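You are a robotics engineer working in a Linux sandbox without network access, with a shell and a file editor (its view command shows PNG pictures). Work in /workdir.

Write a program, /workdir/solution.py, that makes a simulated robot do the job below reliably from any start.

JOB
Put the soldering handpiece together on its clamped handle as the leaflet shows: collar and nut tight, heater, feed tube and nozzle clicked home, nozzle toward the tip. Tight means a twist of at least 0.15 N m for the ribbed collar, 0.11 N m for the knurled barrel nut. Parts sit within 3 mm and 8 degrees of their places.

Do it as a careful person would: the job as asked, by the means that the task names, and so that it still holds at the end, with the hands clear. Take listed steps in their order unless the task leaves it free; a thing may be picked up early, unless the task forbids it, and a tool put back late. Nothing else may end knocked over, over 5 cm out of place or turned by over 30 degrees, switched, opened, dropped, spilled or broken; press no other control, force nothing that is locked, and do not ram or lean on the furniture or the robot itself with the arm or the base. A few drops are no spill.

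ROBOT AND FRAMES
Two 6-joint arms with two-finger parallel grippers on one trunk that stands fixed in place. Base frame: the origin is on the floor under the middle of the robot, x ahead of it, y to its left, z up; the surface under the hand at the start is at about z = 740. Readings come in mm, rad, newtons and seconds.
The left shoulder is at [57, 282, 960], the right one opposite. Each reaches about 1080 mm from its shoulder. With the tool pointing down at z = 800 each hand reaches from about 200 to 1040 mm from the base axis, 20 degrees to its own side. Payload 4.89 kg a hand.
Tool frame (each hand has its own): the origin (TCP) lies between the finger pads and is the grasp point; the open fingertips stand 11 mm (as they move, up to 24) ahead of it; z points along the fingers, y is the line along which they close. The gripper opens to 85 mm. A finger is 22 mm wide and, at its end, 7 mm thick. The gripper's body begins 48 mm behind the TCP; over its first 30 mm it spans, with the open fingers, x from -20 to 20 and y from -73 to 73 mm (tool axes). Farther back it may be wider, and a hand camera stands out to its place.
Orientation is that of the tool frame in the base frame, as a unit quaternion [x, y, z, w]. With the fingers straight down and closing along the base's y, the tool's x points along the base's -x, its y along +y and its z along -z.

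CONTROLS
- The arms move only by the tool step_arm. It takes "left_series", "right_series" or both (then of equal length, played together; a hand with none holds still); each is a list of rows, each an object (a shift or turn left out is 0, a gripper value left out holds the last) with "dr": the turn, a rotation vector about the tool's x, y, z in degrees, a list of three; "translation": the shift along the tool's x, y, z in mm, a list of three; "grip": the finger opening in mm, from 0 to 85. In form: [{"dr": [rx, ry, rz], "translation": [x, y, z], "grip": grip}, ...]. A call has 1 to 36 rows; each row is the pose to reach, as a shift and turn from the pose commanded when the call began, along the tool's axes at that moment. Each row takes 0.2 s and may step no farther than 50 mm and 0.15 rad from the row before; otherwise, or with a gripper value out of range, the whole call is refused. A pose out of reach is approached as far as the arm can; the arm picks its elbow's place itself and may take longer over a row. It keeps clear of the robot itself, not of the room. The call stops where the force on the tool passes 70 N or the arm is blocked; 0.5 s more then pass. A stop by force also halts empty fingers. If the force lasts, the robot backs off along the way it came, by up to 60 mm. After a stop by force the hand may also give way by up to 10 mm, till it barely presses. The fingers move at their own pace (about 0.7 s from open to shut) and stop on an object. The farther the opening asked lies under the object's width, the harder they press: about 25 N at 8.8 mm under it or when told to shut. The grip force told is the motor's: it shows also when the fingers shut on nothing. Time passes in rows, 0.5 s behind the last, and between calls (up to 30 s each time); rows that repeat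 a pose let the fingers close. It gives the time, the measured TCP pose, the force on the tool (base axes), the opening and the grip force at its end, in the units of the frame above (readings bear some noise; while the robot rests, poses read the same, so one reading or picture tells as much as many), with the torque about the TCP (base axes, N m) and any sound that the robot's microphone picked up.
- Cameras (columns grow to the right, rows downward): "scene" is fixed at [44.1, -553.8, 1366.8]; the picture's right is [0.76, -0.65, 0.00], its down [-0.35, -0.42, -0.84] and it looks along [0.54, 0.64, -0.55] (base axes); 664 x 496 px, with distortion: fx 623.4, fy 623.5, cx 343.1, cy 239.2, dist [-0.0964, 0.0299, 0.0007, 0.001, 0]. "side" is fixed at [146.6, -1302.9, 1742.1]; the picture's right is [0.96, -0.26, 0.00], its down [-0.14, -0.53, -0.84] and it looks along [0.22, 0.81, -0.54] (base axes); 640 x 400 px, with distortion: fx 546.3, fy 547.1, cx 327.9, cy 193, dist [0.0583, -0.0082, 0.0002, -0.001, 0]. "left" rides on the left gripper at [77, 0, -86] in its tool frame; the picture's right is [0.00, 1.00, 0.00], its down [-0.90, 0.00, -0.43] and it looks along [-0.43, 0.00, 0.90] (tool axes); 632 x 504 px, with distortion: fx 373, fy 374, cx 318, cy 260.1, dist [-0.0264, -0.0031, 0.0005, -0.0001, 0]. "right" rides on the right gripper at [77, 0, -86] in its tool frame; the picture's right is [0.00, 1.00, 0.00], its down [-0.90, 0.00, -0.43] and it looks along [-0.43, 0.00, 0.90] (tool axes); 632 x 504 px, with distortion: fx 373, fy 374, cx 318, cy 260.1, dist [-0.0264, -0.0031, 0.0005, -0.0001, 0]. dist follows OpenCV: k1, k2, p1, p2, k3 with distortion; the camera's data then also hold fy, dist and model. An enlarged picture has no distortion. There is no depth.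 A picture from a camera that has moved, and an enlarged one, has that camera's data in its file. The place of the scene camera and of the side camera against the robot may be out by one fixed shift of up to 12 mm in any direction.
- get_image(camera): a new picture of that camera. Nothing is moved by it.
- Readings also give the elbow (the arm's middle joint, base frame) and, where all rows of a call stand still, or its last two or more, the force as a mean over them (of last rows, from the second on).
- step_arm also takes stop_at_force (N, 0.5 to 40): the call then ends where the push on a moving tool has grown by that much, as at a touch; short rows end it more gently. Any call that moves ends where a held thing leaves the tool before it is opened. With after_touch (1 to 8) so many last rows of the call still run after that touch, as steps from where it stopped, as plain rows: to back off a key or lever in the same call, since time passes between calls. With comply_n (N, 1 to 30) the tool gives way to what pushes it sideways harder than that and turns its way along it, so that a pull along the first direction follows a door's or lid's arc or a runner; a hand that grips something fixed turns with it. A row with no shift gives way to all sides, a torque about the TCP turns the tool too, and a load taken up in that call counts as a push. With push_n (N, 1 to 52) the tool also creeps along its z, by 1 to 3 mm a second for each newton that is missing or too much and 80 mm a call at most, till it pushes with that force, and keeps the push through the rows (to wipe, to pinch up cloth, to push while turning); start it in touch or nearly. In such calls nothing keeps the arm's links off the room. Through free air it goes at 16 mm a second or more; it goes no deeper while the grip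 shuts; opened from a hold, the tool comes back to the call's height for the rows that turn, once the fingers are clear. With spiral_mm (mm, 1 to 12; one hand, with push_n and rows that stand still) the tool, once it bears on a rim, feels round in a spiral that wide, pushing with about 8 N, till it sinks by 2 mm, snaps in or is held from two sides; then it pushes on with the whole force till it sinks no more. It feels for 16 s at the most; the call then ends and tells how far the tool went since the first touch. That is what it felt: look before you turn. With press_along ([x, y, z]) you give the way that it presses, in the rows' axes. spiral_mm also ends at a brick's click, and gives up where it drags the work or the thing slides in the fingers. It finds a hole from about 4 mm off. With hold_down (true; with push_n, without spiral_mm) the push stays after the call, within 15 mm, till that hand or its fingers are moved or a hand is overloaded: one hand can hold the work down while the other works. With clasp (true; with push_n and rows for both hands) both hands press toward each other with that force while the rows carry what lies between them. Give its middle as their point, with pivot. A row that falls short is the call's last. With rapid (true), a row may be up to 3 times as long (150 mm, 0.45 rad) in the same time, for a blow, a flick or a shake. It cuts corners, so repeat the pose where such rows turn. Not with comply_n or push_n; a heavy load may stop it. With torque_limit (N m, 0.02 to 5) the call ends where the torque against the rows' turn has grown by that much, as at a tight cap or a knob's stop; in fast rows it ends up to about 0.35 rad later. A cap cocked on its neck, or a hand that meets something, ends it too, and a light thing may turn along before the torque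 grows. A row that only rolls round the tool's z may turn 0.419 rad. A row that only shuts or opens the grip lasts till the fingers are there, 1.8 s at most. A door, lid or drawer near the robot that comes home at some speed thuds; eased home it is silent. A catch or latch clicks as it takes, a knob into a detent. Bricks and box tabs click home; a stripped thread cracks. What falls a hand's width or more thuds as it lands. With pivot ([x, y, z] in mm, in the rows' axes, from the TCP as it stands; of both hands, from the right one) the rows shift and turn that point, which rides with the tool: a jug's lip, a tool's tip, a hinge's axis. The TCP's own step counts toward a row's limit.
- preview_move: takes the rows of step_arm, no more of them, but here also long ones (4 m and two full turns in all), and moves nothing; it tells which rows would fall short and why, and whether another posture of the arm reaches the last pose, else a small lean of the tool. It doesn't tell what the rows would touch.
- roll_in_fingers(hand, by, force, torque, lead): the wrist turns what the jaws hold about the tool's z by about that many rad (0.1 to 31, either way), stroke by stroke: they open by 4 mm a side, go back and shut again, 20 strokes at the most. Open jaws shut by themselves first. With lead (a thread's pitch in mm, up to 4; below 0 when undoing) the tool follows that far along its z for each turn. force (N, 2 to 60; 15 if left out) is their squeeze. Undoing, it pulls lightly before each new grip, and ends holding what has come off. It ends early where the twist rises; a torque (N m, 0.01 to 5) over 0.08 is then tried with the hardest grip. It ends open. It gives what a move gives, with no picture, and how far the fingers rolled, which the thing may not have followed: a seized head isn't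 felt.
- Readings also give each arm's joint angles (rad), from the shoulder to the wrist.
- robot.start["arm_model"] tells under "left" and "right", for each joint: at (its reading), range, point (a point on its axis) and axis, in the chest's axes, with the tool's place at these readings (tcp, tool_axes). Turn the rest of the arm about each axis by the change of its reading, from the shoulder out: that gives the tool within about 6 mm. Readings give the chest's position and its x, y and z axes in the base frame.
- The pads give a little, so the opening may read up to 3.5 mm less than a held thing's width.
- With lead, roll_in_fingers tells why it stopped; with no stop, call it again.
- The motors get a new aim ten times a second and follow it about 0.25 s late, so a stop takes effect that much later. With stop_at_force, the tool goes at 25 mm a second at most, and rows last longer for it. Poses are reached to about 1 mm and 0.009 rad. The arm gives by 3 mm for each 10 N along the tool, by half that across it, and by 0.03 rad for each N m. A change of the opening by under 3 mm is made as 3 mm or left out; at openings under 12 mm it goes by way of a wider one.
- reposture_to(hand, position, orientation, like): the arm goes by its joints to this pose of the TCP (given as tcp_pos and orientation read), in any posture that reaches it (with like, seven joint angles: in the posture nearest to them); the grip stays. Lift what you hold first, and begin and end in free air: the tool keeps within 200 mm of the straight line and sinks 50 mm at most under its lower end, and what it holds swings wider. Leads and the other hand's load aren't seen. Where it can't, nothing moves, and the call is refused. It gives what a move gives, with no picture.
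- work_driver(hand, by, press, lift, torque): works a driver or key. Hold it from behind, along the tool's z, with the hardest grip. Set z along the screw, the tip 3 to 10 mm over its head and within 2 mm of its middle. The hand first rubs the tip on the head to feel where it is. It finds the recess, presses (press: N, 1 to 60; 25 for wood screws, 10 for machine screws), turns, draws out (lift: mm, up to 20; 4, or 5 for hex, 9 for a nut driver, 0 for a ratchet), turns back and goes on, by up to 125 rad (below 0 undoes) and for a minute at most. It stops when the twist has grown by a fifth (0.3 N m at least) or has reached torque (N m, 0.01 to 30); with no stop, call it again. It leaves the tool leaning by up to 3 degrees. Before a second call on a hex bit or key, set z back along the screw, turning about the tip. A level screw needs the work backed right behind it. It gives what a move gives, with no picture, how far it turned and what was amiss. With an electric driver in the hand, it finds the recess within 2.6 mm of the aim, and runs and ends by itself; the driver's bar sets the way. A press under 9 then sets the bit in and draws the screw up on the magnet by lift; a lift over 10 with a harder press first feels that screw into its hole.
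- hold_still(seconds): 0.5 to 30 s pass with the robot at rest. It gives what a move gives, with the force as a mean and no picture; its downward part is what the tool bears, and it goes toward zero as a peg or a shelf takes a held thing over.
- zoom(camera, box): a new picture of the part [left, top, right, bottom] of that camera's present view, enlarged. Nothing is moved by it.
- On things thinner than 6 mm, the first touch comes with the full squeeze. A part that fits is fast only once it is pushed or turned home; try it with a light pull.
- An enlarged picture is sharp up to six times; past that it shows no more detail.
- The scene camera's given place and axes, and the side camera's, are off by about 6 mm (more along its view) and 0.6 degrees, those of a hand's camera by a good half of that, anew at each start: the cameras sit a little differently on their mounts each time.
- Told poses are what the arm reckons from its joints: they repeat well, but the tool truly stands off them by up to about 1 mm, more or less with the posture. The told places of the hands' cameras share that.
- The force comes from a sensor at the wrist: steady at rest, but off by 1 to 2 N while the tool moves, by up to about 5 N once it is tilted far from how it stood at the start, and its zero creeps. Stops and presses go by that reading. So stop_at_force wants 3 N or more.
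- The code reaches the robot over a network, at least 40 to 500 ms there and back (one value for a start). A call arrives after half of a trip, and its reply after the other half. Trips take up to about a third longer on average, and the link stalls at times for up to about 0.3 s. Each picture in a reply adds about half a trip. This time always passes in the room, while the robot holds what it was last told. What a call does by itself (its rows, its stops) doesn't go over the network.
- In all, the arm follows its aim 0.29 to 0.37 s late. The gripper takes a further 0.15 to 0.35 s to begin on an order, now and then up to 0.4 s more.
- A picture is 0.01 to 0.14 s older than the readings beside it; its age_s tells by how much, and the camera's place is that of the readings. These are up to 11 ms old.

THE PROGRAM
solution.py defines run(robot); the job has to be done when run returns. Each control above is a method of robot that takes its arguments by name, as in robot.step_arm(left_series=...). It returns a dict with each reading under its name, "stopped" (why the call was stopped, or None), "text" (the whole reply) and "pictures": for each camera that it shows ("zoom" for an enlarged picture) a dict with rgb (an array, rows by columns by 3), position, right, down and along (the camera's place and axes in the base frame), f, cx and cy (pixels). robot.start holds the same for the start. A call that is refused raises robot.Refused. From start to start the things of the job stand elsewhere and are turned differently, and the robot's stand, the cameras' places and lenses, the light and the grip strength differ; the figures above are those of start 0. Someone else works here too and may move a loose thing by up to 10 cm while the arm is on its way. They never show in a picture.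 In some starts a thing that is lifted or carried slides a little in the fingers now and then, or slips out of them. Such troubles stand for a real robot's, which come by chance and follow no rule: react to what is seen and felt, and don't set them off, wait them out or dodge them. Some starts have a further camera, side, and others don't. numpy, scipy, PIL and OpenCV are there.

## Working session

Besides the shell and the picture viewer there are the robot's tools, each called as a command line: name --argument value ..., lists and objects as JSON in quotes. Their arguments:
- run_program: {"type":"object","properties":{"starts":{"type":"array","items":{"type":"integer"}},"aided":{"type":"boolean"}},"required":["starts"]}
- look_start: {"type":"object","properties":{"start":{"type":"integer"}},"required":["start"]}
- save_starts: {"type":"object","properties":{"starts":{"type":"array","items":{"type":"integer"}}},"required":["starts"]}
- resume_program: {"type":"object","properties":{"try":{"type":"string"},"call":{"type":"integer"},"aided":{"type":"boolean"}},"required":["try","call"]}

Start 0 reads:
time_s: 0.0
left_tcp_pos: [541.1, 274.3, 1069.0]
left_orientation: [0.0, 1.0, 0.0, -0.001]
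left_contact_force: [0.0, 0.0, 0.0]
left_ft_torque: [0.0, 0.0, 0.0]
left_gripper_width: 85.3
left_gripper_force: 0.0
left_joint angles: [0.024, 0.0, 0.0, 1.761, 1.759, 1.571, 0.024]
left_elbow: [59.9, 413.1, 1385.1]
right_tcp_pos: [575.0, -212.5, 1043.8]
right_orientation: [0.0, 1.0, 0.0, 0.0]
right_contact_force: [0.0, 0.0, 0.0]
right_ft_torque: [0.0, 0.0, 0.0]
right_gripper_width: 85.3
right_gripper_force: 0.1
right_joint angles: [0.14, 0.138, 0.0, 1.677, 1.815, 1.571, 0.14]
right_elbow: [117.0, -405.1, 1381.0]
chest position: [0.2, 0.0, 960.0]
chest axes: [[1.0, 0.0, 0.0], [0.0, 1.0, 0.0], [0.0, 0.0, 1.0]]
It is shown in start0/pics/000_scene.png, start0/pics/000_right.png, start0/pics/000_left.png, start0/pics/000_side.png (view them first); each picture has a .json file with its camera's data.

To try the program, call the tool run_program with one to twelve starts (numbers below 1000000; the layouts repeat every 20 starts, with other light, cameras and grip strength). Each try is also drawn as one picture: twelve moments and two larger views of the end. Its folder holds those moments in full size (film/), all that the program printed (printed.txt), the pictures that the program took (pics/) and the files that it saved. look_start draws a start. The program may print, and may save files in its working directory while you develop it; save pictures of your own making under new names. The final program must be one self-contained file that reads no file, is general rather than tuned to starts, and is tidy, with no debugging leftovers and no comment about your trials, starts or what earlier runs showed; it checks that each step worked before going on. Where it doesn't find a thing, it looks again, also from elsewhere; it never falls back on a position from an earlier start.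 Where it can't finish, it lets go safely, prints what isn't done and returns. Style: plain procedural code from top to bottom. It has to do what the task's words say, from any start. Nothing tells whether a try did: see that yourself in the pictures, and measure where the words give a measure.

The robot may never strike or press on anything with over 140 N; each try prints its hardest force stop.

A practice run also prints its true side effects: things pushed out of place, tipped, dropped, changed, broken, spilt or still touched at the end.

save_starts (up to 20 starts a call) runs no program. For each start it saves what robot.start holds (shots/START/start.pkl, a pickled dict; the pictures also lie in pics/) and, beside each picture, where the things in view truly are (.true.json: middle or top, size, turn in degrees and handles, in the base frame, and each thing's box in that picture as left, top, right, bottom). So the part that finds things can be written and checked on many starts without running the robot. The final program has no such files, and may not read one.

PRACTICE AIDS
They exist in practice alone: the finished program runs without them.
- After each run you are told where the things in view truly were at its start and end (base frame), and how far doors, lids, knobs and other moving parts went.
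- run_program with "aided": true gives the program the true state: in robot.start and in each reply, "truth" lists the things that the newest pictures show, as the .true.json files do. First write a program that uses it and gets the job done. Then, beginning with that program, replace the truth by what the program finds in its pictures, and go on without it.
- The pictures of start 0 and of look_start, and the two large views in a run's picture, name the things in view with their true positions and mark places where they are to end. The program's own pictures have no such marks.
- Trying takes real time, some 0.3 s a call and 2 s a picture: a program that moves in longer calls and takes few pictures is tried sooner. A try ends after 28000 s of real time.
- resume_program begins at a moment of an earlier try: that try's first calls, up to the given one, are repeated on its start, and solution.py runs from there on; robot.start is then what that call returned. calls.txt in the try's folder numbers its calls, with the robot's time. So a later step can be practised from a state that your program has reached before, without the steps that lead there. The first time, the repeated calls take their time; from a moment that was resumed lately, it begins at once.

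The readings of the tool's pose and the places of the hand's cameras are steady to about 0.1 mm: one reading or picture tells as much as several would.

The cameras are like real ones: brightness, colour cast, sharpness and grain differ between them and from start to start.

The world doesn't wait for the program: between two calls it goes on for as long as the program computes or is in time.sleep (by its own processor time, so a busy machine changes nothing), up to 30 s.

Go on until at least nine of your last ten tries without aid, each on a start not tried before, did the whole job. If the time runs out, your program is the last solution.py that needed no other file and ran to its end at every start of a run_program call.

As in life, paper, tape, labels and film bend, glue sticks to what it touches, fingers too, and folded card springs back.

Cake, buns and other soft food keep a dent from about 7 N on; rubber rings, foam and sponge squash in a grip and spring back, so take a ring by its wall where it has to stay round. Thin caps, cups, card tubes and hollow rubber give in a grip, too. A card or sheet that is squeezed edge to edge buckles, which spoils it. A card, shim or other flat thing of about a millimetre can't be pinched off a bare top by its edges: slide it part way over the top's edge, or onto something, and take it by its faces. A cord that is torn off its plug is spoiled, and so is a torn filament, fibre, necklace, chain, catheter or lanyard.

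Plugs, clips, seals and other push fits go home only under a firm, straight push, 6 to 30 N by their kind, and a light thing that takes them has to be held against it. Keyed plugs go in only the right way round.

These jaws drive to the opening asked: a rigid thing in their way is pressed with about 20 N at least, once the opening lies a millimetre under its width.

```bash
cd /workdir; ls -laR . | head -60; cat start0/pics/*.json; python3 -c "import sys; print(sys.version)"; nproc; free -g
```

```text
.:
total 16
drwxr-xr-x  4 agent agent 4096 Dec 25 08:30 .
drwxr-xr-x 22 root  root  4096 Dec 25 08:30 ..
drwxr-xr-x  2 agent agent 4096 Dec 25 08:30 pics
drwxr-xr-x  3 agent agent 4096 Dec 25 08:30 start0

./pics:
total 8
drwxr-xr-x 2 agent agent 4096 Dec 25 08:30 .
drwxr-xr-x 4 agent agent 4096 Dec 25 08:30 ..

./start0:
total 12
drwxr-xr-x 3 agent agent 4096 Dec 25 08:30 .
drwxr-xr-x 4 agent agent 4096 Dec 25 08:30 ..
drwxr-xr-x 2 agent agent 4096 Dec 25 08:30 pics

./start0/pics:
total 1568
drwxr-xr-x 2 agent agent   4096 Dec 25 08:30 .
drwxr-xr-x 3 agent agent   4096 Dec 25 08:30 ..
-rw-r--r-- 1 agent agent    273 Jan  1  1970 000_left.json
-rw-r--r-- 1 agent agent 425606 Jan  1  1970 000_left.png
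-rw-r--r-- 1 agent agent    270 Jan  1  1970 000_right.json
-rw-r--r-- 1 agent agent 402703 Jan  1  1970 000_right.png
-rw-r--r-- 1 agent agent    273 Jan  1  1970 000_scene.json
-rw-r--r-- 1 agent agent 408276 Jan  1  1970 000_scene.png
-rw-r--r-- 1 agent agent    275 Jan  1  1970 000_side.json
-rw-r--r-- 1 agent agent 339963 Jan  1  1970 000_side.png
{"position": [464.8, 274.8, 1155.5], "right": [0.0004, 1.0, 0.0006], "down": [0.9036, -0.0006, 0.4283], "along": [0.4283, 0.0004, -0.9036], "f": 373.0, "cx": 318.0, "cy": 260.1, "fy": 374.0, "dist": [-0.0264, -0.0031, 0.0005, -0.0001, 0], "model": "radial", "age_s": 0.044}{"position": [498.4, -213.4, 1130.3], "right": [-0.0003, 1.0, 0.0], "down": [0.9029, 0.0002, 0.4298], "along": [0.4298, 0.0002, -0.9029], "f": 373.0, "cx": 318.0, "cy": 260.1, "fy": 374.0, "dist": [-0.0264, -0.0031, 0.0005, -0.0001, 0], "model": "radial", "age_s": 0.02}{"position": [44.1, -553.8, 1366.8], "right": [0.7606, -0.6493, 0.0], "down": [-0.3548, -0.4156, -0.8375], "along": [0.5437, 0.6369, -0.5465], "f": 623.4, "cx": 343.1, "cy": 239.2, "fy": 623.5, "dist": [-0.0964, 0.0299, 0.0007, 0.001, 0], "model": "radial", "age_s": 0.102}{"position": [146.6, -1302.9, 1742.1], "right": [0.9646, -0.2636, 0.0], "down": [-0.1435, -0.525, -0.8389], "along": [0.2211, 0.8092, -0.5443], "f": 546.3, "cx": 327.9, "cy": 193.0, "fy": 547.1, "dist": [0.0583, -0.0082, 0.0002, -0.001, 0], "model": "radial", "age_s": 0.054}3.13.15 (main, Aug  5 2026, 12:25:43) [GCC 15.3.0]
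2
               total        used        free      shared  buff/cache   available
Mem:               3           0           3           0           0           3
Swap:              0           0           0
```

View /workdir/start0/pics/000_scene.png

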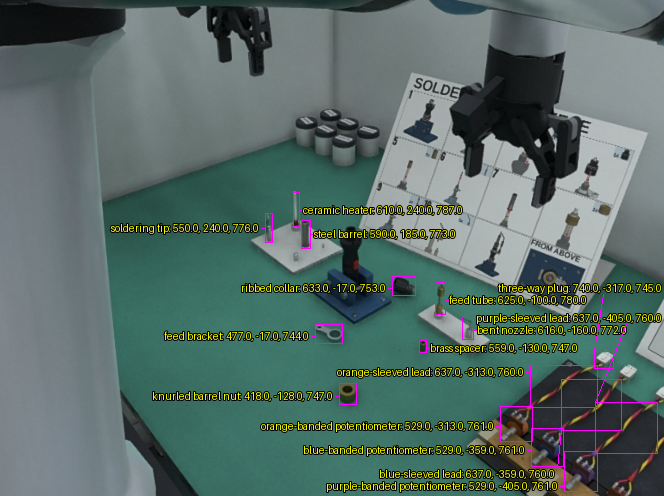

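View /workdir/start0/pics/000_right.png

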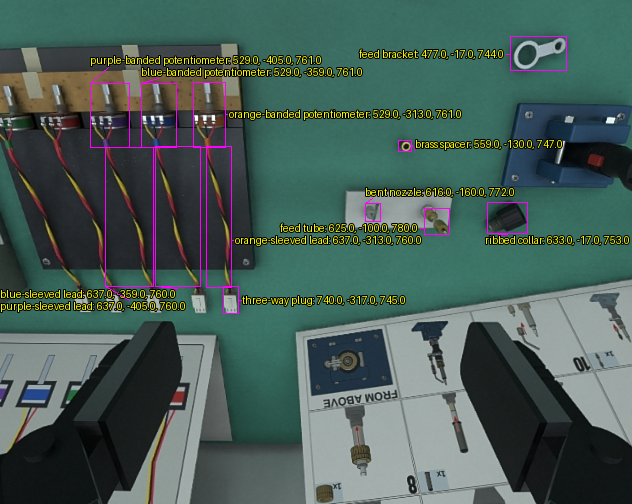

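View /workdir/start0/pics/000_left.png

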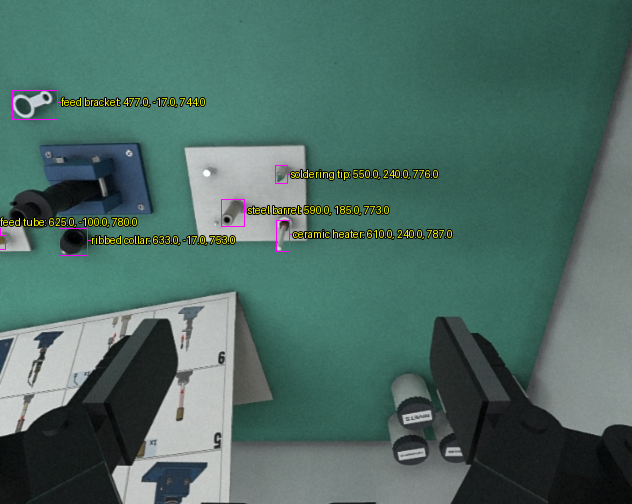

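View /workdir/start0/pics/000_side.png

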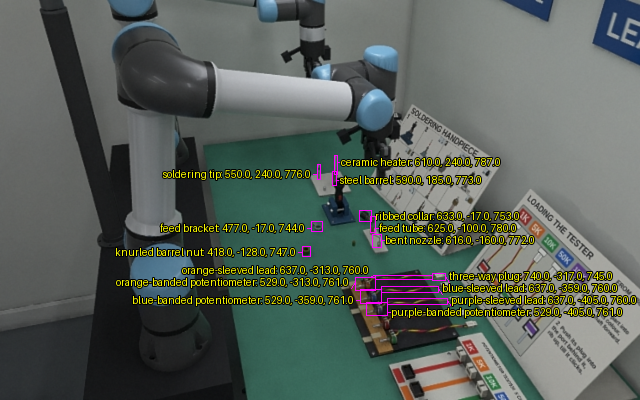

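save_starts --starts '[0,1,2,3,4,5,6,7,8,9,10,11,12,13,14,15,16,17,18,19]'

```text
shots/0: start.pkl, pics/000_scene.true.json, pics/000_right.true.json, pics/000_left.true.json, pics/000_side.true.json
shots/1: start.pkl, pics/000_scene.true.json, pics/000_right.true.json, pics/000_left.true.json, pics/000_side.true.json
shots/2: start.pkl, pics/000_scene.true.json, pics/000_right.true.json, pics/000_left.true.json, pics/000_side.true.json
shots/3: start.pkl, pics/000_scene.true.json, pics/000_right.true.json, pics/000_left.true.json, pics/000_side.true.json
shots/4: start.pkl, pics/000_scene.true.json, pics/000_right.true.json, pics/000_left.true.json, pics/000_side.true.json
shots/5: start.pkl, pics/000_scene.true.json, pics/000_right.true.json, pics/000_left.true.json, pics/000_side.true.json
shots/6: start.pkl, pics/000_scene.true.json, pics/000_right.true.json, pics/000_left.true.json, pics/000_side.true.json
shots/7: start.pkl, pics/000_scene.true.json, pics/000_right.true.json, pics/000_left.true.json, pics/000_side.true.json
shots/8: start.pkl, pics/000_scene.true.json, pics/000_right.true.json, pics/000_left.true.json, pics/000_side.true.json
shots/9: start.pkl, pics/000_scene.true.json, pics/000_right.true.json, pics/000_left.true.json, pics/000_side.true.json
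shots/10: start.pkl, pics/000_scene.true.json, pics/000_right.true.json, pics/000_left.true.json, pics/000_side.true.json
shots/11: start.pkl, pics/000_scene.true.json, pics/000_right.true.json, pics/000_left.true.json, pics/000_side.true.json
shots/12: start.pkl, pics/000_scene.true.json, pics/000_right.true.json, pics/000_left.true.json, pics/000_side.true.json
shots/13: start.pkl, pics/000_scene.true.json, pics/000_right.true.json, pics/000_left.true.json, pics/000_side.true.json
shots/14: start.pkl, pics/000_scene.true.json, pics/000_right.true.json, pics/000_left.true.json, pics/000_side.true.json
shots/15: start.pkl, pics/000_scene.true.json, pics/000_right.true.json, pics/000_left.true.json, pics/000_side.true.json
shots/16: start.pkl, pics/000_scene.true.json, pics/000_right.true.json, pics/000_left.true.json, pics/000_side.true.json
shots/17: start.pkl, pics/000_scene.true.json, pics/000_right.true.json, pics/000_left.true.json, pics/000_side.true.json
shots/18: start.pkl, pics/000_scene.true.json, pics/000_right.true.json, pics/000_left.true.json, pics/000_side.true.json
shots/19: start.pkl, pics/000_scene.true.json, pics/000_right.true.json, pics/000_left.true.json, pics/000_side.true.json
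```

```bash
cd /workdir; ls -R shots/0; cat shots/0/pics/000_scene.true.json; python3 -c "
import pickle
d=pickle.load(open('shots/0/start.pkl','rb'))
for k,v in d.items():
    if k=='pictures':
        for c,p in v.items(): print(c,{a:(b if a!='rgb' else b.shape) for a,b in p.items()})
    else: print(k,v)
"
```

```text
shots/0:
pics
start.pkl

shots/0/pics:
000_left.json
000_left.png
000_left.true.json
000_right.json
000_right.png
000_right.true.json
000_scene.json
000_scene.png
000_scene.true.json
000_side.json
000_side.png
000_side.true.json
{"time_s": 0.0, "things": [{"name": "feed bracket", "centre": [477.0, -17.0, 744.0], "size": [46.0, 23.0, 8.0], "yaw": 106.0, "tilt": 0, "foot_top_z": [740.0, 748.0], "box": [315, 324, 342, 343]}, {"name": "brass spacer", "centre": [559.0, -130.0, 747.0], "size": [9.0, 9.0, 15.0], "yaw": -82.0, "tilt": 0, "foot_top_z": [740.0, 755.0], "box": [419, 340, 426, 352]}, {"name": "soldering tip", "centre": [550.0, 240.0, 776.0], "size": [9.0, 9.0, 57.0], "yaw": 90.0, "tilt": 0, "foot_top_z": [748.0, 805.0], "box": [265, 213, 272, 242]}, {"name": "steel barrel", "centre": [590.0, 185.0, 773.0], "size": [15.0, 15.0, 50.0], "yaw": -31.0, "tilt": 0, "foot_top_z": [748.0, 798.0], "box": [301, 220, 310, 248]}, {"name": "ceramic heater", "centre": [610.0, 240.0, 787.0], "size": [10.0, 10.0, 78.0], "yaw": -90.0, "tilt": 0, "foot_top_z": [748.0, 826.0], "box": [293, 192, 299, 226]}, {"name": "ribbed collar", "centre": [633.0, -17.0, 753.0], "size": [25.0, 25.0, 32.0], "yaw": -8.0, "tilt": 110, "foot_top_z": [733.0, 773.0], "box": [392, 276, 415, 295]}, {"name": "knurled barrel nut", "centre": [418.0, -128.0, 747.0], "size": [23.0, 23.0, 15.0], "yaw": -124.0, "tilt": 0, "foot_top_z": [740.0, 755.0], "box": [339, 383, 356, 404]}, {"name": "feed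 tube", "centre": [625.0, -100.0, 780.0], "size": [10.0, 10.0, 64.0], "yaw": -90.0, "tilt": 0, "foot_top_z": [748.0, 812.0], "box": [435, 282, 445, 314]}, {"name": "bent nozzle", "centre": [616.0, -160.0, 772.0], "size": [27.0, 10.0, 49.0], "yaw": 0.0, "tilt": 0, "foot_top_z": [748.0, 797.0], "box": [462, 317, 473, 339]}, {"name": "orange-banded potentiometer", "centre": [529.0, -313.0, 761.0], "size": [24.0, 50.0, 32.0], "yaw": -90.0, "tilt": 0, "foot_top_z": [745.0, 778.0], "box": [500, 406, 532, 441]}, {"name": "orange-sleeved lead", "centre": [637.0, -313.0, 760.0], "corners": [[554.0, -313.0, 776.0], [554.0, -313.0, 776.0], [719.0, -317.0, 745.0], [719.0, -317.0, 745.0]], "top_z": 777.0, "box": [530, 365, 597, 407]}, {"name": "blue-banded potentiometer", "centre": [529.0, -359.0, 761.0], "size": [24.0, 50.0, 32.0], "yaw": -90.0, "tilt": 0, "foot_top_z": [745.0, 778.0], "box": [531, 428, 563, 466]}, {"name": "blue-sleeved lead", "centre": [637.0, -359.0, 760.0], "corners": [[554.0, -359.0, 776.0], [554.0, -359.0, 776.0], [719.0, -354.0, 745.0], [719.0, -354.0, 745.0]], "top_z": 777.0, "box": [561, 379, 621, 430]}, {"name": "purple-banded potentiometer", "centre": [529.0, -405.0, 761.0], "size": [24.0, 50.0, 32.0], "yaw": -90.0, "tilt": 0, "foot_top_z": [745.0, 778.0], "box": [564, 451, 597, 491]}, {"name": "purple-sleeved lead", "centre": [637.0, -405.0, 760.0], "corners": [[554.0, -405.0, 776.0], [554.0, -405.0, 776.0], [719.0, -408.0, 745.0], [719.0, -408.0, 745.0]], "top_z": 777.0, "box": [595, 402, 657, 453]}, {"name": "three-way plug", "centre": [740.0, -317.0, 745.0], "size": [15.0, 10.0, 25.0], "yaw": -90.0, "tilt": 90, "foot_top_z": [740.0, 751.0], "box": [594, 351, 613, 368]}]}stopped None
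text time_s: 0.0
left_tcp_pos: [541.1, 274.3, 1069.0]
left_orientation: [0.0, 1.0, 0.0, -0.001]
left_contact_force: [0.0, 0.0, 0.0]
left_ft_torque: [0.0, 0.0, 0.0]
left_gripper_width: 85.3
left_gripper_force: 0.0
left_joint angles: [0.024, 0.0, 0.0, 1.761, 1.759, 1.571, 0.024]
left_elbow: [59.9, 413.1, 1385.1]
right_tcp_pos: [575.0, -212.5, 1043.8]
right_orientation: [0.0, 1.0, 0.0, 0.0]
right_contact_force: [0.0, 0.0, 0.0]
right_ft_torque: [0.0, 0.0, 0.0]
right_gripper_width: 85.3
right_gripper_force: 0.1
right_joint angles: [0.14, 0.138, 0.0, 1.677, 1.815, 1.571, 0.14]
right_elbow: [117.0, -405.1, 1381.0]
chest position: [0.2, 0.0, 960.0]
chest axes: [[1.0, 0.0, 0.0], [0.0, 1.0, 0.0], [0.0, 0.0, 1.0]]
time_s 0.0
left_tcp_pos [541.1, 274.3, 1069.0]
left_orientation [0.0, 1.0, 0.0, -0.001]
left_contact_force [0.0, 0.0, 0.0]
left_ft_torque [0.0, 0.0, 0.0]
left_gripper_width 85.3
left_gripper_force 0.0
left_joint angles [0.024, 0.0, 0.0, 1.761, 1.759, 1.571, 0.024]
left_elbow [59.9, 413.1, 1385.1]
right_tcp_pos [575.0, -212.5, 1043.8]
right_orientation [0.0, 1.0, 0.0, 0.0]
right_contact_force [0.0, 0.0, 0.0]
right_ft_torque [0.0, 0.0, 0.0]
right_gripper_width 85.3
right_gripper_force 0.1
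right_joint angles [0.14, 0.138, 0.0, 1.677, 1.815, 1.571, 0.14]
right_elbow [117.0, -405.1, 1381.0]
chest position [0.2, 0.0, 960.0]
chest axes [[1.0, 0.0, 0.0], [0.0, 1.0, 0.0], [0.0, 0.0, 1.0]]
scene {'position': array([  44.1, -553.8, 1366.8]), 'right': array([ 0.7606, -0.6493,  0.    ]), 'down': array([-0.3548, -0.4156, -0.8375]), 'along': array([ 0.5437,  0.6369, -0.5465]), 'f': 623.4, 'cx': 343.1, 'cy': 239.2, 'fy': 623.5, 'dist': array([-0.0964,  0.0299,  0.0007,  0.001 ,  0.    ]), 'model': 'radial', 'age_s': 0.102, 'rgb': (496, 664, 3)}
right {'position': array([ 498.4, -213.4, 1130.3]), 'right': array([-3.e-04,  1.e+00,  0.e+00]), 'down': array([9.029e-01, 2.000e-04, 4.298e-01]), 'along': array([ 4.298e-01,  2.000e-04, -9.029e-01]), 'f': 373.0, 'cx': 318.0, 'cy': 260.1, 'fy': 374.0, 'dist': array([-0.0264, -0.0031,  0.0005, -0.0001,  0.    ]), 'model': 'radial', 'age_s': 0.02, 'rgb': (504, 632, 3)}
left {'position': array([ 464.8,  274.8, 1155.5]), 'right': array([4.e-04, 1.e+00, 6.e-04]), 'down': array([ 9.036e-01, -6.000e-04,  4.283e-01]), 'along': array([ 4.283e-01,  4.000e-04, -9.036e-01]), 'f': 373.0, 'cx': 318.0, 'cy': 260.1, 'fy': 374.0, 'dist': array([-0.0264, -0.0031,  0.0005, -0.0001,  0.    ]), 'model': 'radial', 'age_s': 0.044, 'rgb': (504, 632, 3)}
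side {'position': array([  146.6, -1302.9,  1742.1]), 'right': array([ 0.9646, -0.2636,  0.    ]), 'down': array([-0.1435, -0.525 , -0.8389]), 'along': array([ 0.2211,  0.8092, -0.5443]), 'f': 546.3, 'cx': 327.9, 'cy': 193.0, 'fy': 547.1, 'dist': array([ 0.0583, -0.0082,  0.0002, -0.001 ,  0.    ]), 'model': 'radial', 'age_s': 0.054, 'rgb': (400, 640, 3)}
arm_model {'left': {'at': [0.02426, -0.00052, 0.0, 1.76069, 1.75859, 1.57097, 0.02374], 'range': [[-2.96706, 2.96706], [-1.65806, 1.95477], [0.0, 0.0], [0.03491, 2.86234], [-1.15192, 4.76475], [-2.96706, 2.96706], [-3.05433, 3.05433]], 'point': [[60.0, 420.0, 0.0], [56.6, 282.0, 0.0], [56.6, 282.0, 0.0], [59.6, 413.0, 425.0], [444.5, 403.6, 351.2], [441.4, 276.7, 351.2], [541.2, 274.3, 251.0]], 'axis': [[0.0, 0.0, -1.0], [0.0243, 0.9997, 0.0], [0.0, 0.0, 0.0], [0.0243, 0.9997, 0.0], [-0.0243, -0.9997, 0.0], [0.9997, -0.0243, -0.0017], [0.0017, -0.0001, 1.0]], 'slides': [False, False, False, False, False, False, False], 'tcp': [541.0, 274.3, 109.0], 'tool_axes': [[-1.0, 0.0005, 0.0017], [0.0005, 1.0, 0.0001], [-0.0017, 0.0001, -1.0]]}, 'right': {'at': [0.13963, 0.13806, 0.0, 1.67779, 1.81567, 1.57132, 0.13963], 'range': [[-2.96706, 2.96706], [-1.65806, 1.95477], [0.0, 0.0], [0.03491, 2.86234], [-1.15192, 4.76475], [-2.96706, 2.96706], [-3.05433, 3.05433]], 'point': [[60.0, -420.0, 0.0], [40.8, -283.3, 0.0], [40.8, -283.3, 0.0], [117.0, -404.9, 421.0], [493.6, -352.0, 325.9], [475.9, -226.2, 325.9], [574.9, -212.4, 225.8]], 'axis': [[0.0, 0.0, 1.0], [-0.1392, 0.9903, 0.0], [0.0, 0.0, 0.0], [-0.1392, 0.9903, 0.0], [0.1392, -0.9903, 0.0], [-0.9903, -0.1392, 0.0002], [-0.0001, -0.0005, -1.0]], 'slides': [False, False, False, False, False, False, False], 'tcp': [574.9, -212.4, 83.8], 'tool_axes': [[-1.0, -0.0001, 0.0001], [-0.0001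, 1.0, -0.0005], [-0.0001, -0.0005, -1.0]]}}
```

```bash
cd /workdir; mkdir -p tmp; cat > tmp/sum.py <<'E'
import json,glob,pickle
for s in range(20):
    d=pickle.load(open(f'shots/{s}/start.pkl','rb'))
    th={}
    for f in glob.glob(f'shots/{s}/pics/*.true.json'):
        for t in json.load(open(f))['things']: th[t['name']]=t
    print('==',s,d['left_tcp_pos'],d['right_tcp_pos'],d['chest position'],d['pictures']['scene']['position'], list(d['pictures']))
    for n,t in sorted(th.items()):
        if 'potent' in n or 'lead' in n or 'plug' in n: continue
        print('  ',n,t.get('centre'),t.get('size'),t.get('yaw'),t.get('tilt'),t.get('foot_top_z'))
E
python3 tmp/sum.py
python3 -c "
from PIL import Image
for k in range(2):
    im=Image.new('RGB',(664*3,496*4))
    for i in range(10):
        im.paste(Image.open(f'shots/{k*10+i}/pics/000_scene.png'),((i%3)*664,(i//3)*496))
    im.save(f'tmp/scenes{k}.png')
"
```

```text
== 0 [541.1, 274.3, 1069.0] [575.0, -212.5, 1043.8] [0.2, 0.0, 960.0] [  44.1 -553.8 1366.8] ['scene', 'right', 'left', 'side']
   bent nozzle [616.0, -160.0, 772.0] [27.0, 10.0, 49.0] 0.0 0 [748.0, 797.0]
   brass spacer [559.0, -130.0, 747.0] [9.0, 9.0, 15.0] -82.0 0 [740.0, 755.0]
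   ceramic heater [610.0, 240.0, 787.0] [10.0, 10.0, 78.0] -90.0 0 [748.0, 826.0]
   feed bracket [477.0, -17.0, 744.0] [46.0, 23.0, 8.0] 106.0 0 [740.0, 748.0]
   feed tube [625.0, -100.0, 780.0] [10.0, 10.0, 64.0] -90.0 0 [748.0, 812.0]
   knurled barrel nut [418.0, -128.0, 747.0] [23.0, 23.0, 15.0] -124.0 0 [740.0, 755.0]
   ribbed collar [633.0, -17.0, 753.0] [25.0, 25.0, 32.0] -8.0 110 [733.0, 773.0]
   soldering tip [550.0, 240.0, 776.0] [9.0, 9.0, 57.0] 90.0 0 [748.0, 805.0]
   steel barrel [590.0, 185.0, 773.0] [15.0, 15.0, 50.0] -31.0 0 [748.0, 798.0]
== 1 [506.5, 240.1, 1039.9] [537.5, -158.5, 1070.3] [0.0, 0.1, 959.8] [ 313.1 -623.9 1365.9] ['scene', 'right', 'left', 'side']
   bent nozzle [666.0, -160.0, 772.0] [27.0, 10.0, 49.0] 0.0 0 [748.0, 797.0]
   brass spacer [460.0, 154.0, 747.0] [9.0, 9.0, 15.0] -122.0 0 [740.0, 755.0]
   ceramic heater [660.0, 240.0, 787.0] [10.0, 10.0, 78.0] -90.0 0 [748.0, 826.0]
   feed bracket [747.0, -110.0, 744.0] [46.0, 23.0, 8.0] -152.0 0 [740.0, 748.0]
   feed tube [675.0, -100.0, 780.0] [10.0, 10.0, 64.0] -90.0 0 [748.0, 812.0]
   knurled barrel nut [701.0, 15.0, 747.0] [23.0, 23.0, 15.0] 151.0 0 [740.0, 755.0]
   ribbed collar [534.0, -39.0, 753.0] [25.0, 25.0, 32.0] -59.0 110 [733.0, 773.0]
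   soldering tip [600.0, 240.0, 776.0] [9.0, 9.0, 57.0] 90.0 0 [748.0, 805.0]
   steel barrel [475.0, 44.0, 765.0] [15.0, 15.0, 50.0] 39.0 0 [740.0, 790.0]
== 2 [531.2, 178.6, 1086.8] [704.0, -350.3, 1045.2] [0.0, 0.1, 960.1] [ 157.5 -672.7 1357.6] ['scene', 'right', 'left', 'side']
   bent nozzle [617.0, -160.0, 772.0] [27.0, 10.0, 49.0] 0.0 0 [748.0, 797.0]
   brass spacer [487.0, 228.0, 747.0] [9.0, 9.0, 15.0] 61.0 0 [740.0, 755.0]
   ceramic heater [610.0, 240.0, 787.0] [10.0, 10.0, 78.0] -90.0 0 [748.0, 826.0]
   feed bracket [616.0, -229.0, 744.0] [46.0, 23.0, 8.0] -106.0 0 [740.0, 748.0]
   feed tube [625.0, -100.0, 780.0] [10.0, 10.0, 64.0] -90.0 0 [748.0, 812.0]
   knurled barrel nut [474.0, -168.0, 747.0] [23.0, 23.0, 15.0] 134.0 0 [740.0, 755.0]
   ribbed collar [405.0, 78.0, 753.0] [25.0, 25.0, 32.0] 90.0 110 [733.0, 773.0]
   soldering tip [550.0, 240.0, 776.0] [9.0, 9.0, 57.0] 90.0 0 [748.0, 805.0]
   steel barrel [692.0, 68.0, 765.0] [15.0, 15.0, 50.0] 170.0 0 [740.0, 790.0]
== 3 [640.1, 490.5, 1116.0] [557.1, -62.2, 1071.2] [0.1, -0.1, 959.9] [ 183.8 -589.7 1090.2] ['scene', 'right', 'left', 'side']
   bent nozzle [616.0, -60.0, 772.0] [27.0, 10.0, 49.0] 0.0 0 [748.0, 797.0]
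   brass spacer [542.0, 9.0, 747.0] [9.0, 9.0, 15.0] 95.0 0 [740.0, 755.0]
   ceramic heater [610.0, 340.0, 787.0] [10.0, 10.0, 78.0] -90.0 0 [748.0, 826.0]
   feed bracket [464.0, 181.0, 744.0] [46.0, 23.0, 8.0] -109.0 0 [740.0, 748.0]
   feed tube [625.0, 0.0, 780.0] [10.0, 10.0, 64.0] -90.0 0 [748.0, 812.0]
   knurled barrel nut [686.0, -1.0, 747.0] [23.0, 23.0, 15.0] -172.0 0 [740.0, 755.0]
   ribbed collar [678.0, -94.0, 753.0] [25.0, 25.0, 32.0] 4.0 110 [733.0, 773.0]
   soldering tip [550.0, 340.0, 776.0] [9.0, 9.0, 57.0] 90.0 0 [748.0, 805.0]
   steel barrel [517.0, 241.0, 765.0] [15.0, 15.0, 50.0] 24.0 0 [740.0, 790.0]
== 4 [510.9, 230.1, 1114.5] [610.6, -118.7, 1069.6] [-0.1, 0.1, 960.1] [ 297.5 -532.9 1456.2] ['scene', 'right', 'left', 'side']
   bent nozzle [616.0, -160.0, 772.0] [27.0, 10.0, 49.0] 0.0 0 [748.0, 797.0]
   brass spacer [666.0, -7.0, 747.0] [9.0, 9.0, 15.0] 19.0 0 [740.0, 755.0]
   ceramic heater [610.0, 240.0, 787.0] [10.0, 10.0, 78.0] -90.0 0 [748.0, 826.0]
   feed bracket [679.0, 53.0, 744.0] [46.0, 23.0, 8.0] 54.0 0 [740.0, 748.0]
   feed tube [625.0, -100.0, 780.0] [10.0, 10.0, 64.0] -90.0 0 [748.0, 812.0]
   knurled barrel nut [622.0, 36.0, 747.0] [23.0, 23.0, 15.0] -172.0 0 [740.0, 755.0]
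   leaflet [852.0, -76.0, 873.0] [420.0, 193.0, 265.0] -95.0 0 [740.0, 1005.0]
   ribbed collar [670.0, 116.0, 753.0] [25.0, 25.0, 32.0] -105.0 110 [732.0, 773.0]
   soldering tip [550.0, 240.0, 776.0] [9.0, 9.0, 57.0] 90.0 0 [748.0, 805.0]
   steel barrel [673.0, 313.0, 765.0] [15.0, 15.0, 50.0] 140.0 0 [740.0, 790.0]
== 5 [633.7, 218.5, 1047.5] [655.4, -359.3, 1087.9] [-0.1, -0.1, 960.1] [ 126.6 -677.6 1371. ] ['scene', 'right', 'left', 'side']
   bent nozzle [667.0, -160.0, 772.0] [27.0, 10.0, 49.0] 0.0 0 [748.0, 797.0]
   brass spacer [437.0, 183.0, 747.0] [9.0, 9.0, 15.0] 98.0 0 [740.0, 755.0]
   ceramic heater [660.0, 240.0, 787.0] [10.0, 10.0, 78.0] -90.0 0 [748.0, 826.0]
   feed bracket [761.0, -233.0, 744.0] [46.0, 23.0, 8.0] 144.0 0 [740.0, 748.0]
   feed tube [675.0, -100.0, 780.0] [10.0, 10.0, 64.0] -90.0 0 [748.0, 812.0]
   knurled barrel nut [430.0, -224.0, 747.0] [23.0, 23.0, 15.0] 116.0 0 [740.0, 755.0]
   leaflet [863.0, 100.0, 873.0] [420.0, 193.0, 265.0] -74.0 0 [740.0, 1005.0]
   ribbed collar [672.0, 74.0, 753.0] [25.0, 25.0, 32.0] 163.0 110 [734.0, 772.0]
   soldering tip [600.0, 240.0, 776.0] [9.0, 9.0, 57.0] 90.0 0 [748.0, 805.0]
   steel barrel [426.0, -35.0, 765.0] [15.0, 15.0, 50.0] -154.0 0 [740.0, 790.0]
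== 6 [669.1, 299.0, 1078.3] [505.6, -242.0, 1085.6] [-0.0, -0.1, 960.0] [ 322.2 -623.5 1366.9] ['scene', 'right', 'left', 'side']
   bent nozzle [616.0, -160.0, 772.0] [27.0, 10.0, 49.0] 0.0 0 [748.0, 797.0]
   brass spacer [423.0, -73.0, 747.0] [9.0, 9.0, 15.0] 48.0 0 [740.0, 755.0]
   ceramic heater [610.0, 240.0, 787.0] [10.0, 10.0, 78.0] -90.0 0 [748.0, 826.0]
   feed bracket [676.0, 73.0, 744.0] [46.0, 23.0, 8.0] 97.0 0 [740.0, 748.0]
   feed tube [625.0, -100.0, 780.0] [10.0, 10.0, 64.0] -90.0 0 [748.0, 812.0]
   knurled barrel nut [638.0, -244.0, 747.0] [23.0, 23.0, 15.0] -106.0 0 [740.0, 755.0]
   ribbed collar [366.0, 0.0, 753.0] [25.0, 25.0, 32.0] -105.0 110 [733.0, 772.0]
   soldering tip [550.0, 240.0, 776.0] [9.0, 9.0, 57.0] 90.0 0 [748.0, 805.0]
   steel barrel [709.0, 131.0, 765.0] [15.0, 15.0, 50.0] -118.0 0 [740.0, 790.0]
   tub of rivets [871.0, 409.0, 769.0] [52.0, 52.0, 58.0] -77.0 0 [740.0, 798.0]
== 7 [659.9, 377.2, 1043.7] [544.3, -134.3, 1119.8] [-0.1, -0.1, 960.1] [ 208.1 -256.9 1544. ] ['scene', 'right', 'left', 'side']
   bent nozzle [616.0, -160.0, 772.0] [27.0, 10.0, 49.0] 0.0 0 [748.0, 797.0]
   brass spacer [462.0, 161.0, 747.0] [9.0, 9.0, 15.0] -26.0 0 [740.0, 755.0]
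   ceramic heater [610.0, 240.0, 787.0] [10.0, 10.0, 78.0] -90.0 0 [748.0, 826.0]
   feed bracket [654.0, 9.0, 744.0] [46.0, 23.0, 8.0] 171.0 0 [740.0, 748.0]
   feed tube [625.0, -100.0, 780.0] [10.0, 10.0, 64.0] -90.0 0 [748.0, 812.0]
   knurled barrel nut [681.0, 85.0, 747.0] [23.0, 23.0, 15.0] -147.0 0 [740.0, 755.0]
   leaflet [833.0, 88.0, 873.0] [420.0, 193.0, 265.0] -93.0 0 [740.0, 1005.0]
   ribbed collar [568.0, -58.0, 753.0] [25.0, 25.0, 32.0] 38.0 110 [732.0, 774.0]
   soldering tip [550.0, 240.0, 776.0] [9.0, 9.0, 57.0] 90.0 0 [748.0, 805.0]
   steel barrel [337.0, -26.0, 765.0] [15.0, 15.0, 50.0] -162.0 0 [740.0, 790.0]
   tub of ferrules [941.0, 477.0, 769.0] [52.0, 52.0, 58.0] -90.0 0 [740.0, 798.0]
   tub of grommets [945.0, 409.0, 769.0] [52.0, 52.0, 58.0] -77.0 0 [740.0, 798.0]
   tub of rivets [871.0, 409.0, 769.0] [52.0, 52.0, 58.0] -77.0 0 [740.0, 798.0]
   tub of springs [875.0, 477.0, 769.0] [52.0, 52.0, 58.0] -90.0 0 [740.0, 798.0]
   tub of washers [871.0, 545.0, 769.0] [52.0, 52.0, 58.0] -103.0 0 [740.0, 798.0]
== 8 [485.3, 403.9, 1091.8] [553.4, -88.2, 1083.1] [-0.1, 0.0, 960.0] [ 725.6 -387.7 1490.7] ['scene', 'right', 'left', 'side']
   bent nozzle [666.0, -60.0, 772.0] [27.0, 10.0, 49.0] 0.0 0 [748.0, 797.0]
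   brass spacer [570.0, -99.0, 747.0] [9.0, 9.0, 15.0] 131.0 0 [740.0, 755.0]
   ceramic heater [660.0, 340.0, 787.0] [10.0, 10.0, 78.0] -90.0 0 [748.0, 826.0]
   feed bracket [546.0, -38.0, 744.0] [46.0, 23.0, 8.0] 129.0 0 [740.0, 748.0]
   feed tube [675.0, 0.0, 780.0] [10.0, 10.0, 64.0] -90.0 0 [748.0, 812.0]
   knurled barrel nut [443.0, 154.0, 747.0] [23.0, 23.0, 15.0] -144.0 0 [740.0, 755.0]
   ribbed collar [710.0, 84.0, 753.0] [25.0, 25.0, 32.0] -63.0 110 [735.0, 770.0]
   soldering tip [600.0, 340.0, 776.0] [9.0, 9.0, 57.0] 90.0 0 [748.0, 805.0]
   steel barrel [638.0, 215.0, 751.0] [15.0, 15.0, 50.0] -4.0 81 [738.0, 764.0]
== 9 [610.0, 236.9, 1074.3] [615.5, -292.3, 1087.7] [-0.0, -0.0, 960.1] [ 183.7  328.5 1599.4] ['scene', 'right', 'left', 'side']
   bent nozzle [617.0, -160.0, 772.0] [27.0, 10.0, 49.0] 0.0 0 [748.0, 797.0]
   brass spacer [496.0, -51.0, 747.0] [9.0, 9.0, 15.0] 45.0 0 [740.0, 755.0]
   ceramic heater [610.0, 240.0, 787.0] [10.0, 10.0, 78.0] -90.0 0 [748.0, 826.0]
   feed bracket [556.0, -209.0, 744.0] [46.0, 23.0, 8.0] -29.0 0 [740.0, 748.0]
   feed tube [625.0, -100.0, 780.0] [10.0, 10.0, 64.0] -90.0 0 [748.0, 812.0]
   knurled barrel nut [487.0, -140.0, 747.0] [23.0, 23.0, 15.0] -14.0 0 [740.0, 755.0]
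   ribbed collar [641.0, 108.0, 753.0] [25.0, 25.0, 32.0] -56.0 110 [731.0, 775.0]
   soldering tip [550.0, 240.0, 776.0] [9.0, 9.0, 57.0] 90.0 0 [748.0, 805.0]
   steel barrel [430.0, -52.0, 765.0] [15.0, 15.0, 50.0] 5.0 0 [740.0, 790.0]
== 10 [642.7, 418.4, 1108.0] [467.6, -80.7, 1137.3] [-0.1, 0.1, 960.1] [ 302.6 -473.8 1382.3] ['scene', 'right', 'left', 'side']
   bent nozzle [716.0, -60.0, 772.0] [27.0, 10.0, 49.0] 0.0 0 [748.0, 797.0]
   brass spacer [529.0, 359.0, 747.0] [9.0, 9.0, 15.0] -151.0 0 [740.0, 755.0]
   ceramic heater [710.0, 340.0, 787.0] [10.0, 10.0, 78.0] -90.0 0 [748.0, 826.0]
   feed bracket [499.0, -9.0, 744.0] [46.0, 23.0, 8.0] 114.0 0 [740.0, 748.0]
   feed tube [725.0, 0.0, 780.0] [10.0, 10.0, 64.0] -90.0 0 [748.0, 812.0]
   knurled barrel nut [549.0, 168.0, 747.0] [23.0, 23.0, 15.0] 82.0 0 [740.0, 755.0]
   ribbed collar [786.0, 73.0, 753.0] [25.0, 25.0, 32.0] -43.0 110 [733.0, 773.0]
   soldering tip [650.0, 340.0, 776.0] [9.0, 9.0, 57.0] 90.0 0 [748.0, 805.0]
   steel barrel [756.0, 178.0, 765.0] [15.0, 15.0, 50.0] -76.0 0 [740.0, 790.0]
== 11 [479.2, 291.0, 1130.3] [592.4, -127.5, 1080.3] [0.1, -0.0, 960.0] [   77.3 -1094.4  1853.3] ['scene', 'right', 'left', 'side']
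   bent nozzle [716.0, -110.0, 772.0] [27.0, 10.0, 49.0] 0.0 0 [748.0, 797.0]
   brass spacer [776.0, 250.0, 747.0] [9.0, 9.0, 15.0] -90.0 0 [740.0, 755.0]
   ceramic heater [710.0, 290.0, 787.0] [10.0, 10.0, 78.0] -90.0 0 [748.0, 826.0]
   feed bracket [529.0, -138.0, 744.0] [46.0, 23.0, 8.0] -57.0 0 [740.0, 748.0]
   feed tube [725.0, -50.0, 780.0] [10.0, 10.0, 64.0] -90.0 0 [748.0, 812.0]
   knurled barrel nut [575.0, 119.0, 747.0] [23.0, 23.0, 15.0] -46.0 0 [740.0, 755.0]
   ribbed collar [819.0, -1.0, 753.0] [25.0, 25.0, 32.0] 43.0 110 [735.0, 770.0]
   soldering tip [650.0, 290.0, 776.0] [9.0, 9.0, 57.0] 90.0 0 [748.0, 805.0]
   steel barrel [642.0, -69.0, 765.0] [15.0, 15.0, 50.0] 69.0 0 [740.0, 790.0]
== 12 [681.6, 285.6, 1053.6] [594.8, -181.9, 1046.1] [-0.0, -0.1, 960.0] [ 209.4 -355.1 1536.6] ['scene', 'right', 'left', 'side']
   bent nozzle [616.0, -160.0, 772.0] [27.0, 10.0, 49.0] 0.0 0 [748.0, 797.0]
   brass spacer [595.0, 19.0, 755.0] [9.0, 9.0, 15.0] -17.0 0 [748.0, 763.0]
   ceramic heater [610.0, 240.0, 787.0] [10.0, 10.0, 78.0] -90.0 0 [748.0, 826.0]
   feed bracket [709.0, -113.0, 744.0] [46.0, 23.0, 8.0] 87.0 0 [740.0, 748.0]
   feed tube [625.0, -100.0, 780.0] [10.0, 10.0, 64.0] -90.0 0 [748.0, 812.0]
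   knurled barrel nut [515.0, -41.0, 747.0] [23.0, 23.0, 15.0] 95.0 0 [740.0, 755.0]
   ribbed collar [497.0, 51.0, 753.0] [25.0, 25.0, 32.0] 81.0 110 [733.0, 773.0]
   soldering tip [550.0, 240.0, 776.0] [9.0, 9.0, 57.0] 90.0 0 [748.0, 805.0]
   steel barrel [707.0, -8.0, 765.0] [15.0, 15.0, 50.0] 145.0 0 [740.0, 790.0]
   tub of rivets [871.0, 409.0, 769.0] [52.0, 52.0, 58.0] -77.0 0 [740.0, 798.0]
== 13 [684.9, 284.3, 1050.6] [517.7, -214.5, 1059.5] [-0.1, 0.0, 960.0] [ 812.6 -438.9 1483.9] ['scene', 'right', 'left', 'side']
   bent nozzle [616.0, -160.0, 772.0] [27.0, 10.0, 49.0] 0.0 0 [748.0, 797.0]
   brass spacer [411.0, -28.0, 747.0] [9.0, 9.0, 15.0] 52.0 0 [740.0, 755.0]
   ceramic heater [610.0, 240.0, 787.0] [10.0, 10.0, 78.0] -90.0 0 [748.0, 826.0]
   feed bracket [689.0, 36.0, 744.0] [46.0, 23.0, 8.0] 124.0 0 [740.0, 748.0]
   feed tube [625.0, -100.0, 780.0] [10.0, 10.0, 64.0] -90.0 0 [748.0, 812.0]
   knurled barrel nut [550.0, -155.0, 747.0] [23.0, 23.0, 15.0] 63.0 0 [740.0, 755.0]
   leaflet [832.0, 88.0, 873.0] [420.0, 193.0, 265.0] -90.0 0 [740.0, 1005.0]
   ribbed collar [684.0, -20.0, 753.0] [25.0, 25.0, 32.0] 78.0 110 [733.0, 773.0]
   soldering tip [550.0, 240.0, 776.0] [9.0, 9.0, 57.0] 90.0 0 [748.0, 805.0]
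   steel barrel [513.0, -67.0, 765.0] [15.0, 15.0, 50.0] -5.0 0 [740.0, 790.0]
   tub of rivets [871.0, 409.0, 769.0] [52.0, 52.0, 58.0] -77.0 0 [740.0, 798.0]
== 14 [667.0, 353.6, 1046.1] [526.3, -192.7, 1045.7] [0.2, 0.1, 960.0] [ 192.9 -874.6 1524.4] ['scene', 'right', 'left', 'side']
   bent nozzle [616.0, -160.0, 772.0] [27.0, 10.0, 49.0] 0.0 0 [748.0, 797.0]
   brass spacer [455.0, 329.0, 747.0] [9.0, 9.0, 15.0] -78.0 0 [740.0, 755.0]
   ceramic heater [610.0, 240.0, 787.0] [10.0, 10.0, 78.0] -90.0 0 [748.0, 826.0]
   feed bracket [667.0, -32.0, 744.0] [46.0, 23.0, 8.0] 36.0 0 [740.0, 748.0]
   feed tube [625.0, -100.0, 780.0] [10.0, 10.0, 64.0] -90.0 0 [748.0, 812.0]
   knurled barrel nut [489.0, -51.0, 747.0] [23.0, 23.0, 15.0] 86.0 0 [740.0, 755.0]
   ribbed collar [329.0, -25.0, 753.0] [25.0, 25.0, 32.0] 131.0 110 [735.0, 770.0]
   soldering tip [550.0, 240.0, 776.0] [9.0, 9.0, 57.0] 90.0 0 [748.0, 805.0]
   steel barrel [719.0, 315.0, 765.0] [15.0, 15.0, 50.0] -45.0 0 [740.0, 790.0]
   tub of rivets [871.0, 409.0, 769.0] [52.0, 52.0, 58.0] -77.0 0 [740.0, 798.0]
   tub of springs [875.0, 477.0, 769.0] [52.0, 52.0, 58.0] -90.0 0 [740.0, 798.0]
== 15 [552.1, 322.8, 1099.4] [579.6, -127.0, 1097.8] [-0.1, 0.0, 960.4] [  27.6 -921.  1615.6] ['scene', 'right', 'left', 'side']
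   bent nozzle [616.0, -160.0, 772.0] [27.0, 10.0, 49.0] 0.0 0 [748.0, 797.0]
   brass spacer [503.0, -146.0, 747.0] [9.0, 9.0, 15.0] 137.0 0 [740.0, 755.0]
   ceramic heater [610.0, 240.0, 787.0] [10.0, 10.0, 78.0] -90.0 0 [748.0, 826.0]
   feed bracket [331.0, 65.0, 744.0] [46.0, 23.0, 8.0] -78.0 0 [740.0, 748.0]
   feed tube [625.0, -100.0, 780.0] [10.0, 10.0, 64.0] -90.0 0 [748.0, 812.0]
   knurled barrel nut [385.0, -142.0, 747.0] [23.0, 23.0, 15.0] 102.0 0 [740.0, 755.0]
   leaflet [846.0, 66.0, 873.0] [420.0, 193.0, 265.0] -86.0 0 [740.0, 1005.0]
   ribbed collar [705.0, -222.0, 753.0] [25.0, 25.0, 32.0] -74.0 110 [734.0, 771.0]
   soldering tip [550.0, 240.0, 776.0] [9.0, 9.0, 57.0] 90.0 0 [748.0, 805.0]
   steel barrel [636.0, -43.0, 765.0] [15.0, 15.0, 50.0] 159.0 0 [740.0, 790.0]
== 16 [594.5, 414.0, 1080.5] [470.4, -59.2, 1144.4] [-0.2, -0.0, 960.1] [  863.2 -1102.9  1871.7] ['scene', 'right', 'left', 'side']
   bent nozzle [616.0, -110.0, 772.0] [27.0, 10.0, 49.0] 0.0 0 [748.0, 797.0]
   brass spacer [431.0, 160.0, 747.0] [9.0, 9.0, 15.0] 86.0 0 [740.0, 755.0]
   ceramic heater [610.0, 290.0, 787.0] [10.0, 10.0, 78.0] -90.0 0 [748.0, 826.0]
   feed bracket [640.0, 76.0, 744.0] [46.0, 23.0, 8.0] -112.0 0 [740.0, 748.0]
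   feed tube [625.0, -50.0, 780.0] [10.0, 10.0, 64.0] -90.0 0 [748.0, 812.0]
   knurled barrel nut [417.0, 27.0, 747.0] [23.0, 23.0, 15.0] -128.0 0 [740.0, 755.0]
   ribbed collar [436.0, -74.0, 753.0] [25.0, 25.0, 32.0] 90.0 110 [734.0, 771.0]
   soldering tip [550.0, 290.0, 776.0] [9.0, 9.0, 57.0] 90.0 0 [748.0, 805.0]
   steel barrel [554.0, 229.0, 773.0] [15.0, 15.0, 50.0] -51.0 0 [748.0, 798.0]
   tub of rivets [871.0, 459.0, 769.0] [52.0, 52.0, 58.0] -77.0 0 [740.0, 798.0]
   tub of springs [875.0, 527.0, 769.0] [52.0, 52.0, 58.0] -90.0 0 [740.0, 798.0]
== 17 [546.9, 328.1, 1091.9] [642.1, -140.8, 1049.4] [-0.1, -0.1, 960.0] [ 872.5  392.9 1643.7] ['scene', 'right', 'left', 'side']
   bent nozzle [616.0, -160.0, 772.0] [27.0, 10.0, 49.0] 0.0 0 [748.0, 797.0]
   brass spacer [439.0, 85.0, 747.0] [9.0, 9.0, 15.0] 147.0 0 [740.0, 755.0]
   ceramic heater [610.0, 240.0, 787.0] [10.0, 10.0, 78.0] -90.0 0 [748.0, 826.0]
   feed bracket [644.0, 23.0, 744.0] [46.0, 23.0, 8.0] 61.0 0 [740.0, 748.0]
   feed tube [625.0, -100.0, 780.0] [10.0, 10.0, 64.0] -90.0 0 [748.0, 812.0]
   knurled barrel nut [360.0, -80.0, 747.0] [23.0, 23.0, 15.0] 53.0 0 [740.0, 755.0]
   leaflet [874.0, -3.0, 873.0] [420.0, 193.0, 265.0] -89.0 0 [740.0, 1005.0]
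   ribbed collar [416.0, -132.0, 753.0] [25.0, 25.0, 32.0] 130.0 110 [732.0, 774.0]
   soldering tip [550.0, 240.0, 776.0] [9.0, 9.0, 57.0] 90.0 0 [748.0, 805.0]
   steel barrel [657.0, -32.0, 765.0] [15.0, 15.0, 50.0] -170.0 0 [740.0, 790.0]
== 18 [670.5, 424.7, 1092.0] [550.2, -105.8, 1131.0] [-0.2, -0.0, 959.9] [ 378.5 -760.3 1683. ] ['scene', 'right', 'left', 'side']
   bent nozzle [716.0, -110.0, 772.0] [27.0, 10.0, 49.0] 0.0 0 [748.0, 797.0]
   brass spacer [572.0, 279.0, 747.0] [9.0, 9.0, 15.0] -132.0 0 [740.0, 755.0]
   ceramic heater [710.0, 290.0, 787.0] [10.0, 10.0, 78.0] -90.0 0 [748.0, 826.0]
   feed bracket [761.0, 29.0, 744.0] [46.0, 23.0, 8.0] -118.0 0 [740.0, 748.0]
   feed tube [725.0, -50.0, 780.0] [10.0, 10.0, 64.0] -90.0 0 [748.0, 812.0]
   knurled barrel nut [666.0, -71.0, 747.0] [23.0, 23.0, 15.0] 42.0 0 [740.0, 755.0]
   ribbed collar [761.0, -166.0, 753.0] [25.0, 25.0, 32.0] -4.0 110 [733.0, 773.0]
   soldering tip [650.0, 290.0, 776.0] [9.0, 9.0, 57.0] 90.0 0 [748.0, 805.0]
   steel barrel [779.0, 169.0, 765.0] [15.0, 15.0, 50.0] -43.0 0 [740.0, 790.0]
   tub of rivets [971.0, 459.0, 769.0] [52.0, 52.0, 58.0] -77.0 0 [740.0, 798.0]
== 19 [485.8, 279.2, 1064.2] [533.9, -170.3, 1104.9] [-0.0, -0.0, 960.0] [ 531.9 -647.7 1374.9] ['scene', 'right', 'left', 'side']
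   bent nozzle [716.0, -160.0, 772.0] [27.0, 10.0, 49.0] 0.0 0 [748.0, 797.0]
   brass spacer [775.0, -87.0, 747.0] [9.0, 9.0, 15.0] -75.0 0 [740.0, 755.0]
   ceramic heater [710.0, 240.0, 787.0] [10.0, 10.0, 78.0] -90.0 0 [748.0, 826.0]
   feed bracket [746.0, 80.0, 744.0] [46.0, 23.0, 8.0] -64.0 0 [740.0, 748.0]
   feed tube [725.0, -100.0, 780.0] [10.0, 10.0, 64.0] -90.0 0 [748.0, 812.0]
   knurled barrel nut [559.0, 44.0, 747.0] [23.0, 23.0, 15.0] 55.0 0 [740.0, 755.0]
   ribbed collar [590.0, 105.0, 753.0] [25.0, 25.0, 32.0] 166.0 110 [733.0, 772.0]
   soldering tip [650.0, 240.0, 776.0] [9.0, 9.0, 57.0] 90.0 0 [748.0, 805.0]
   steel barrel [787.0, 251.0, 765.0] [15.0, 15.0, 50.0] -116.0 0 [740.0, 790.0]
```

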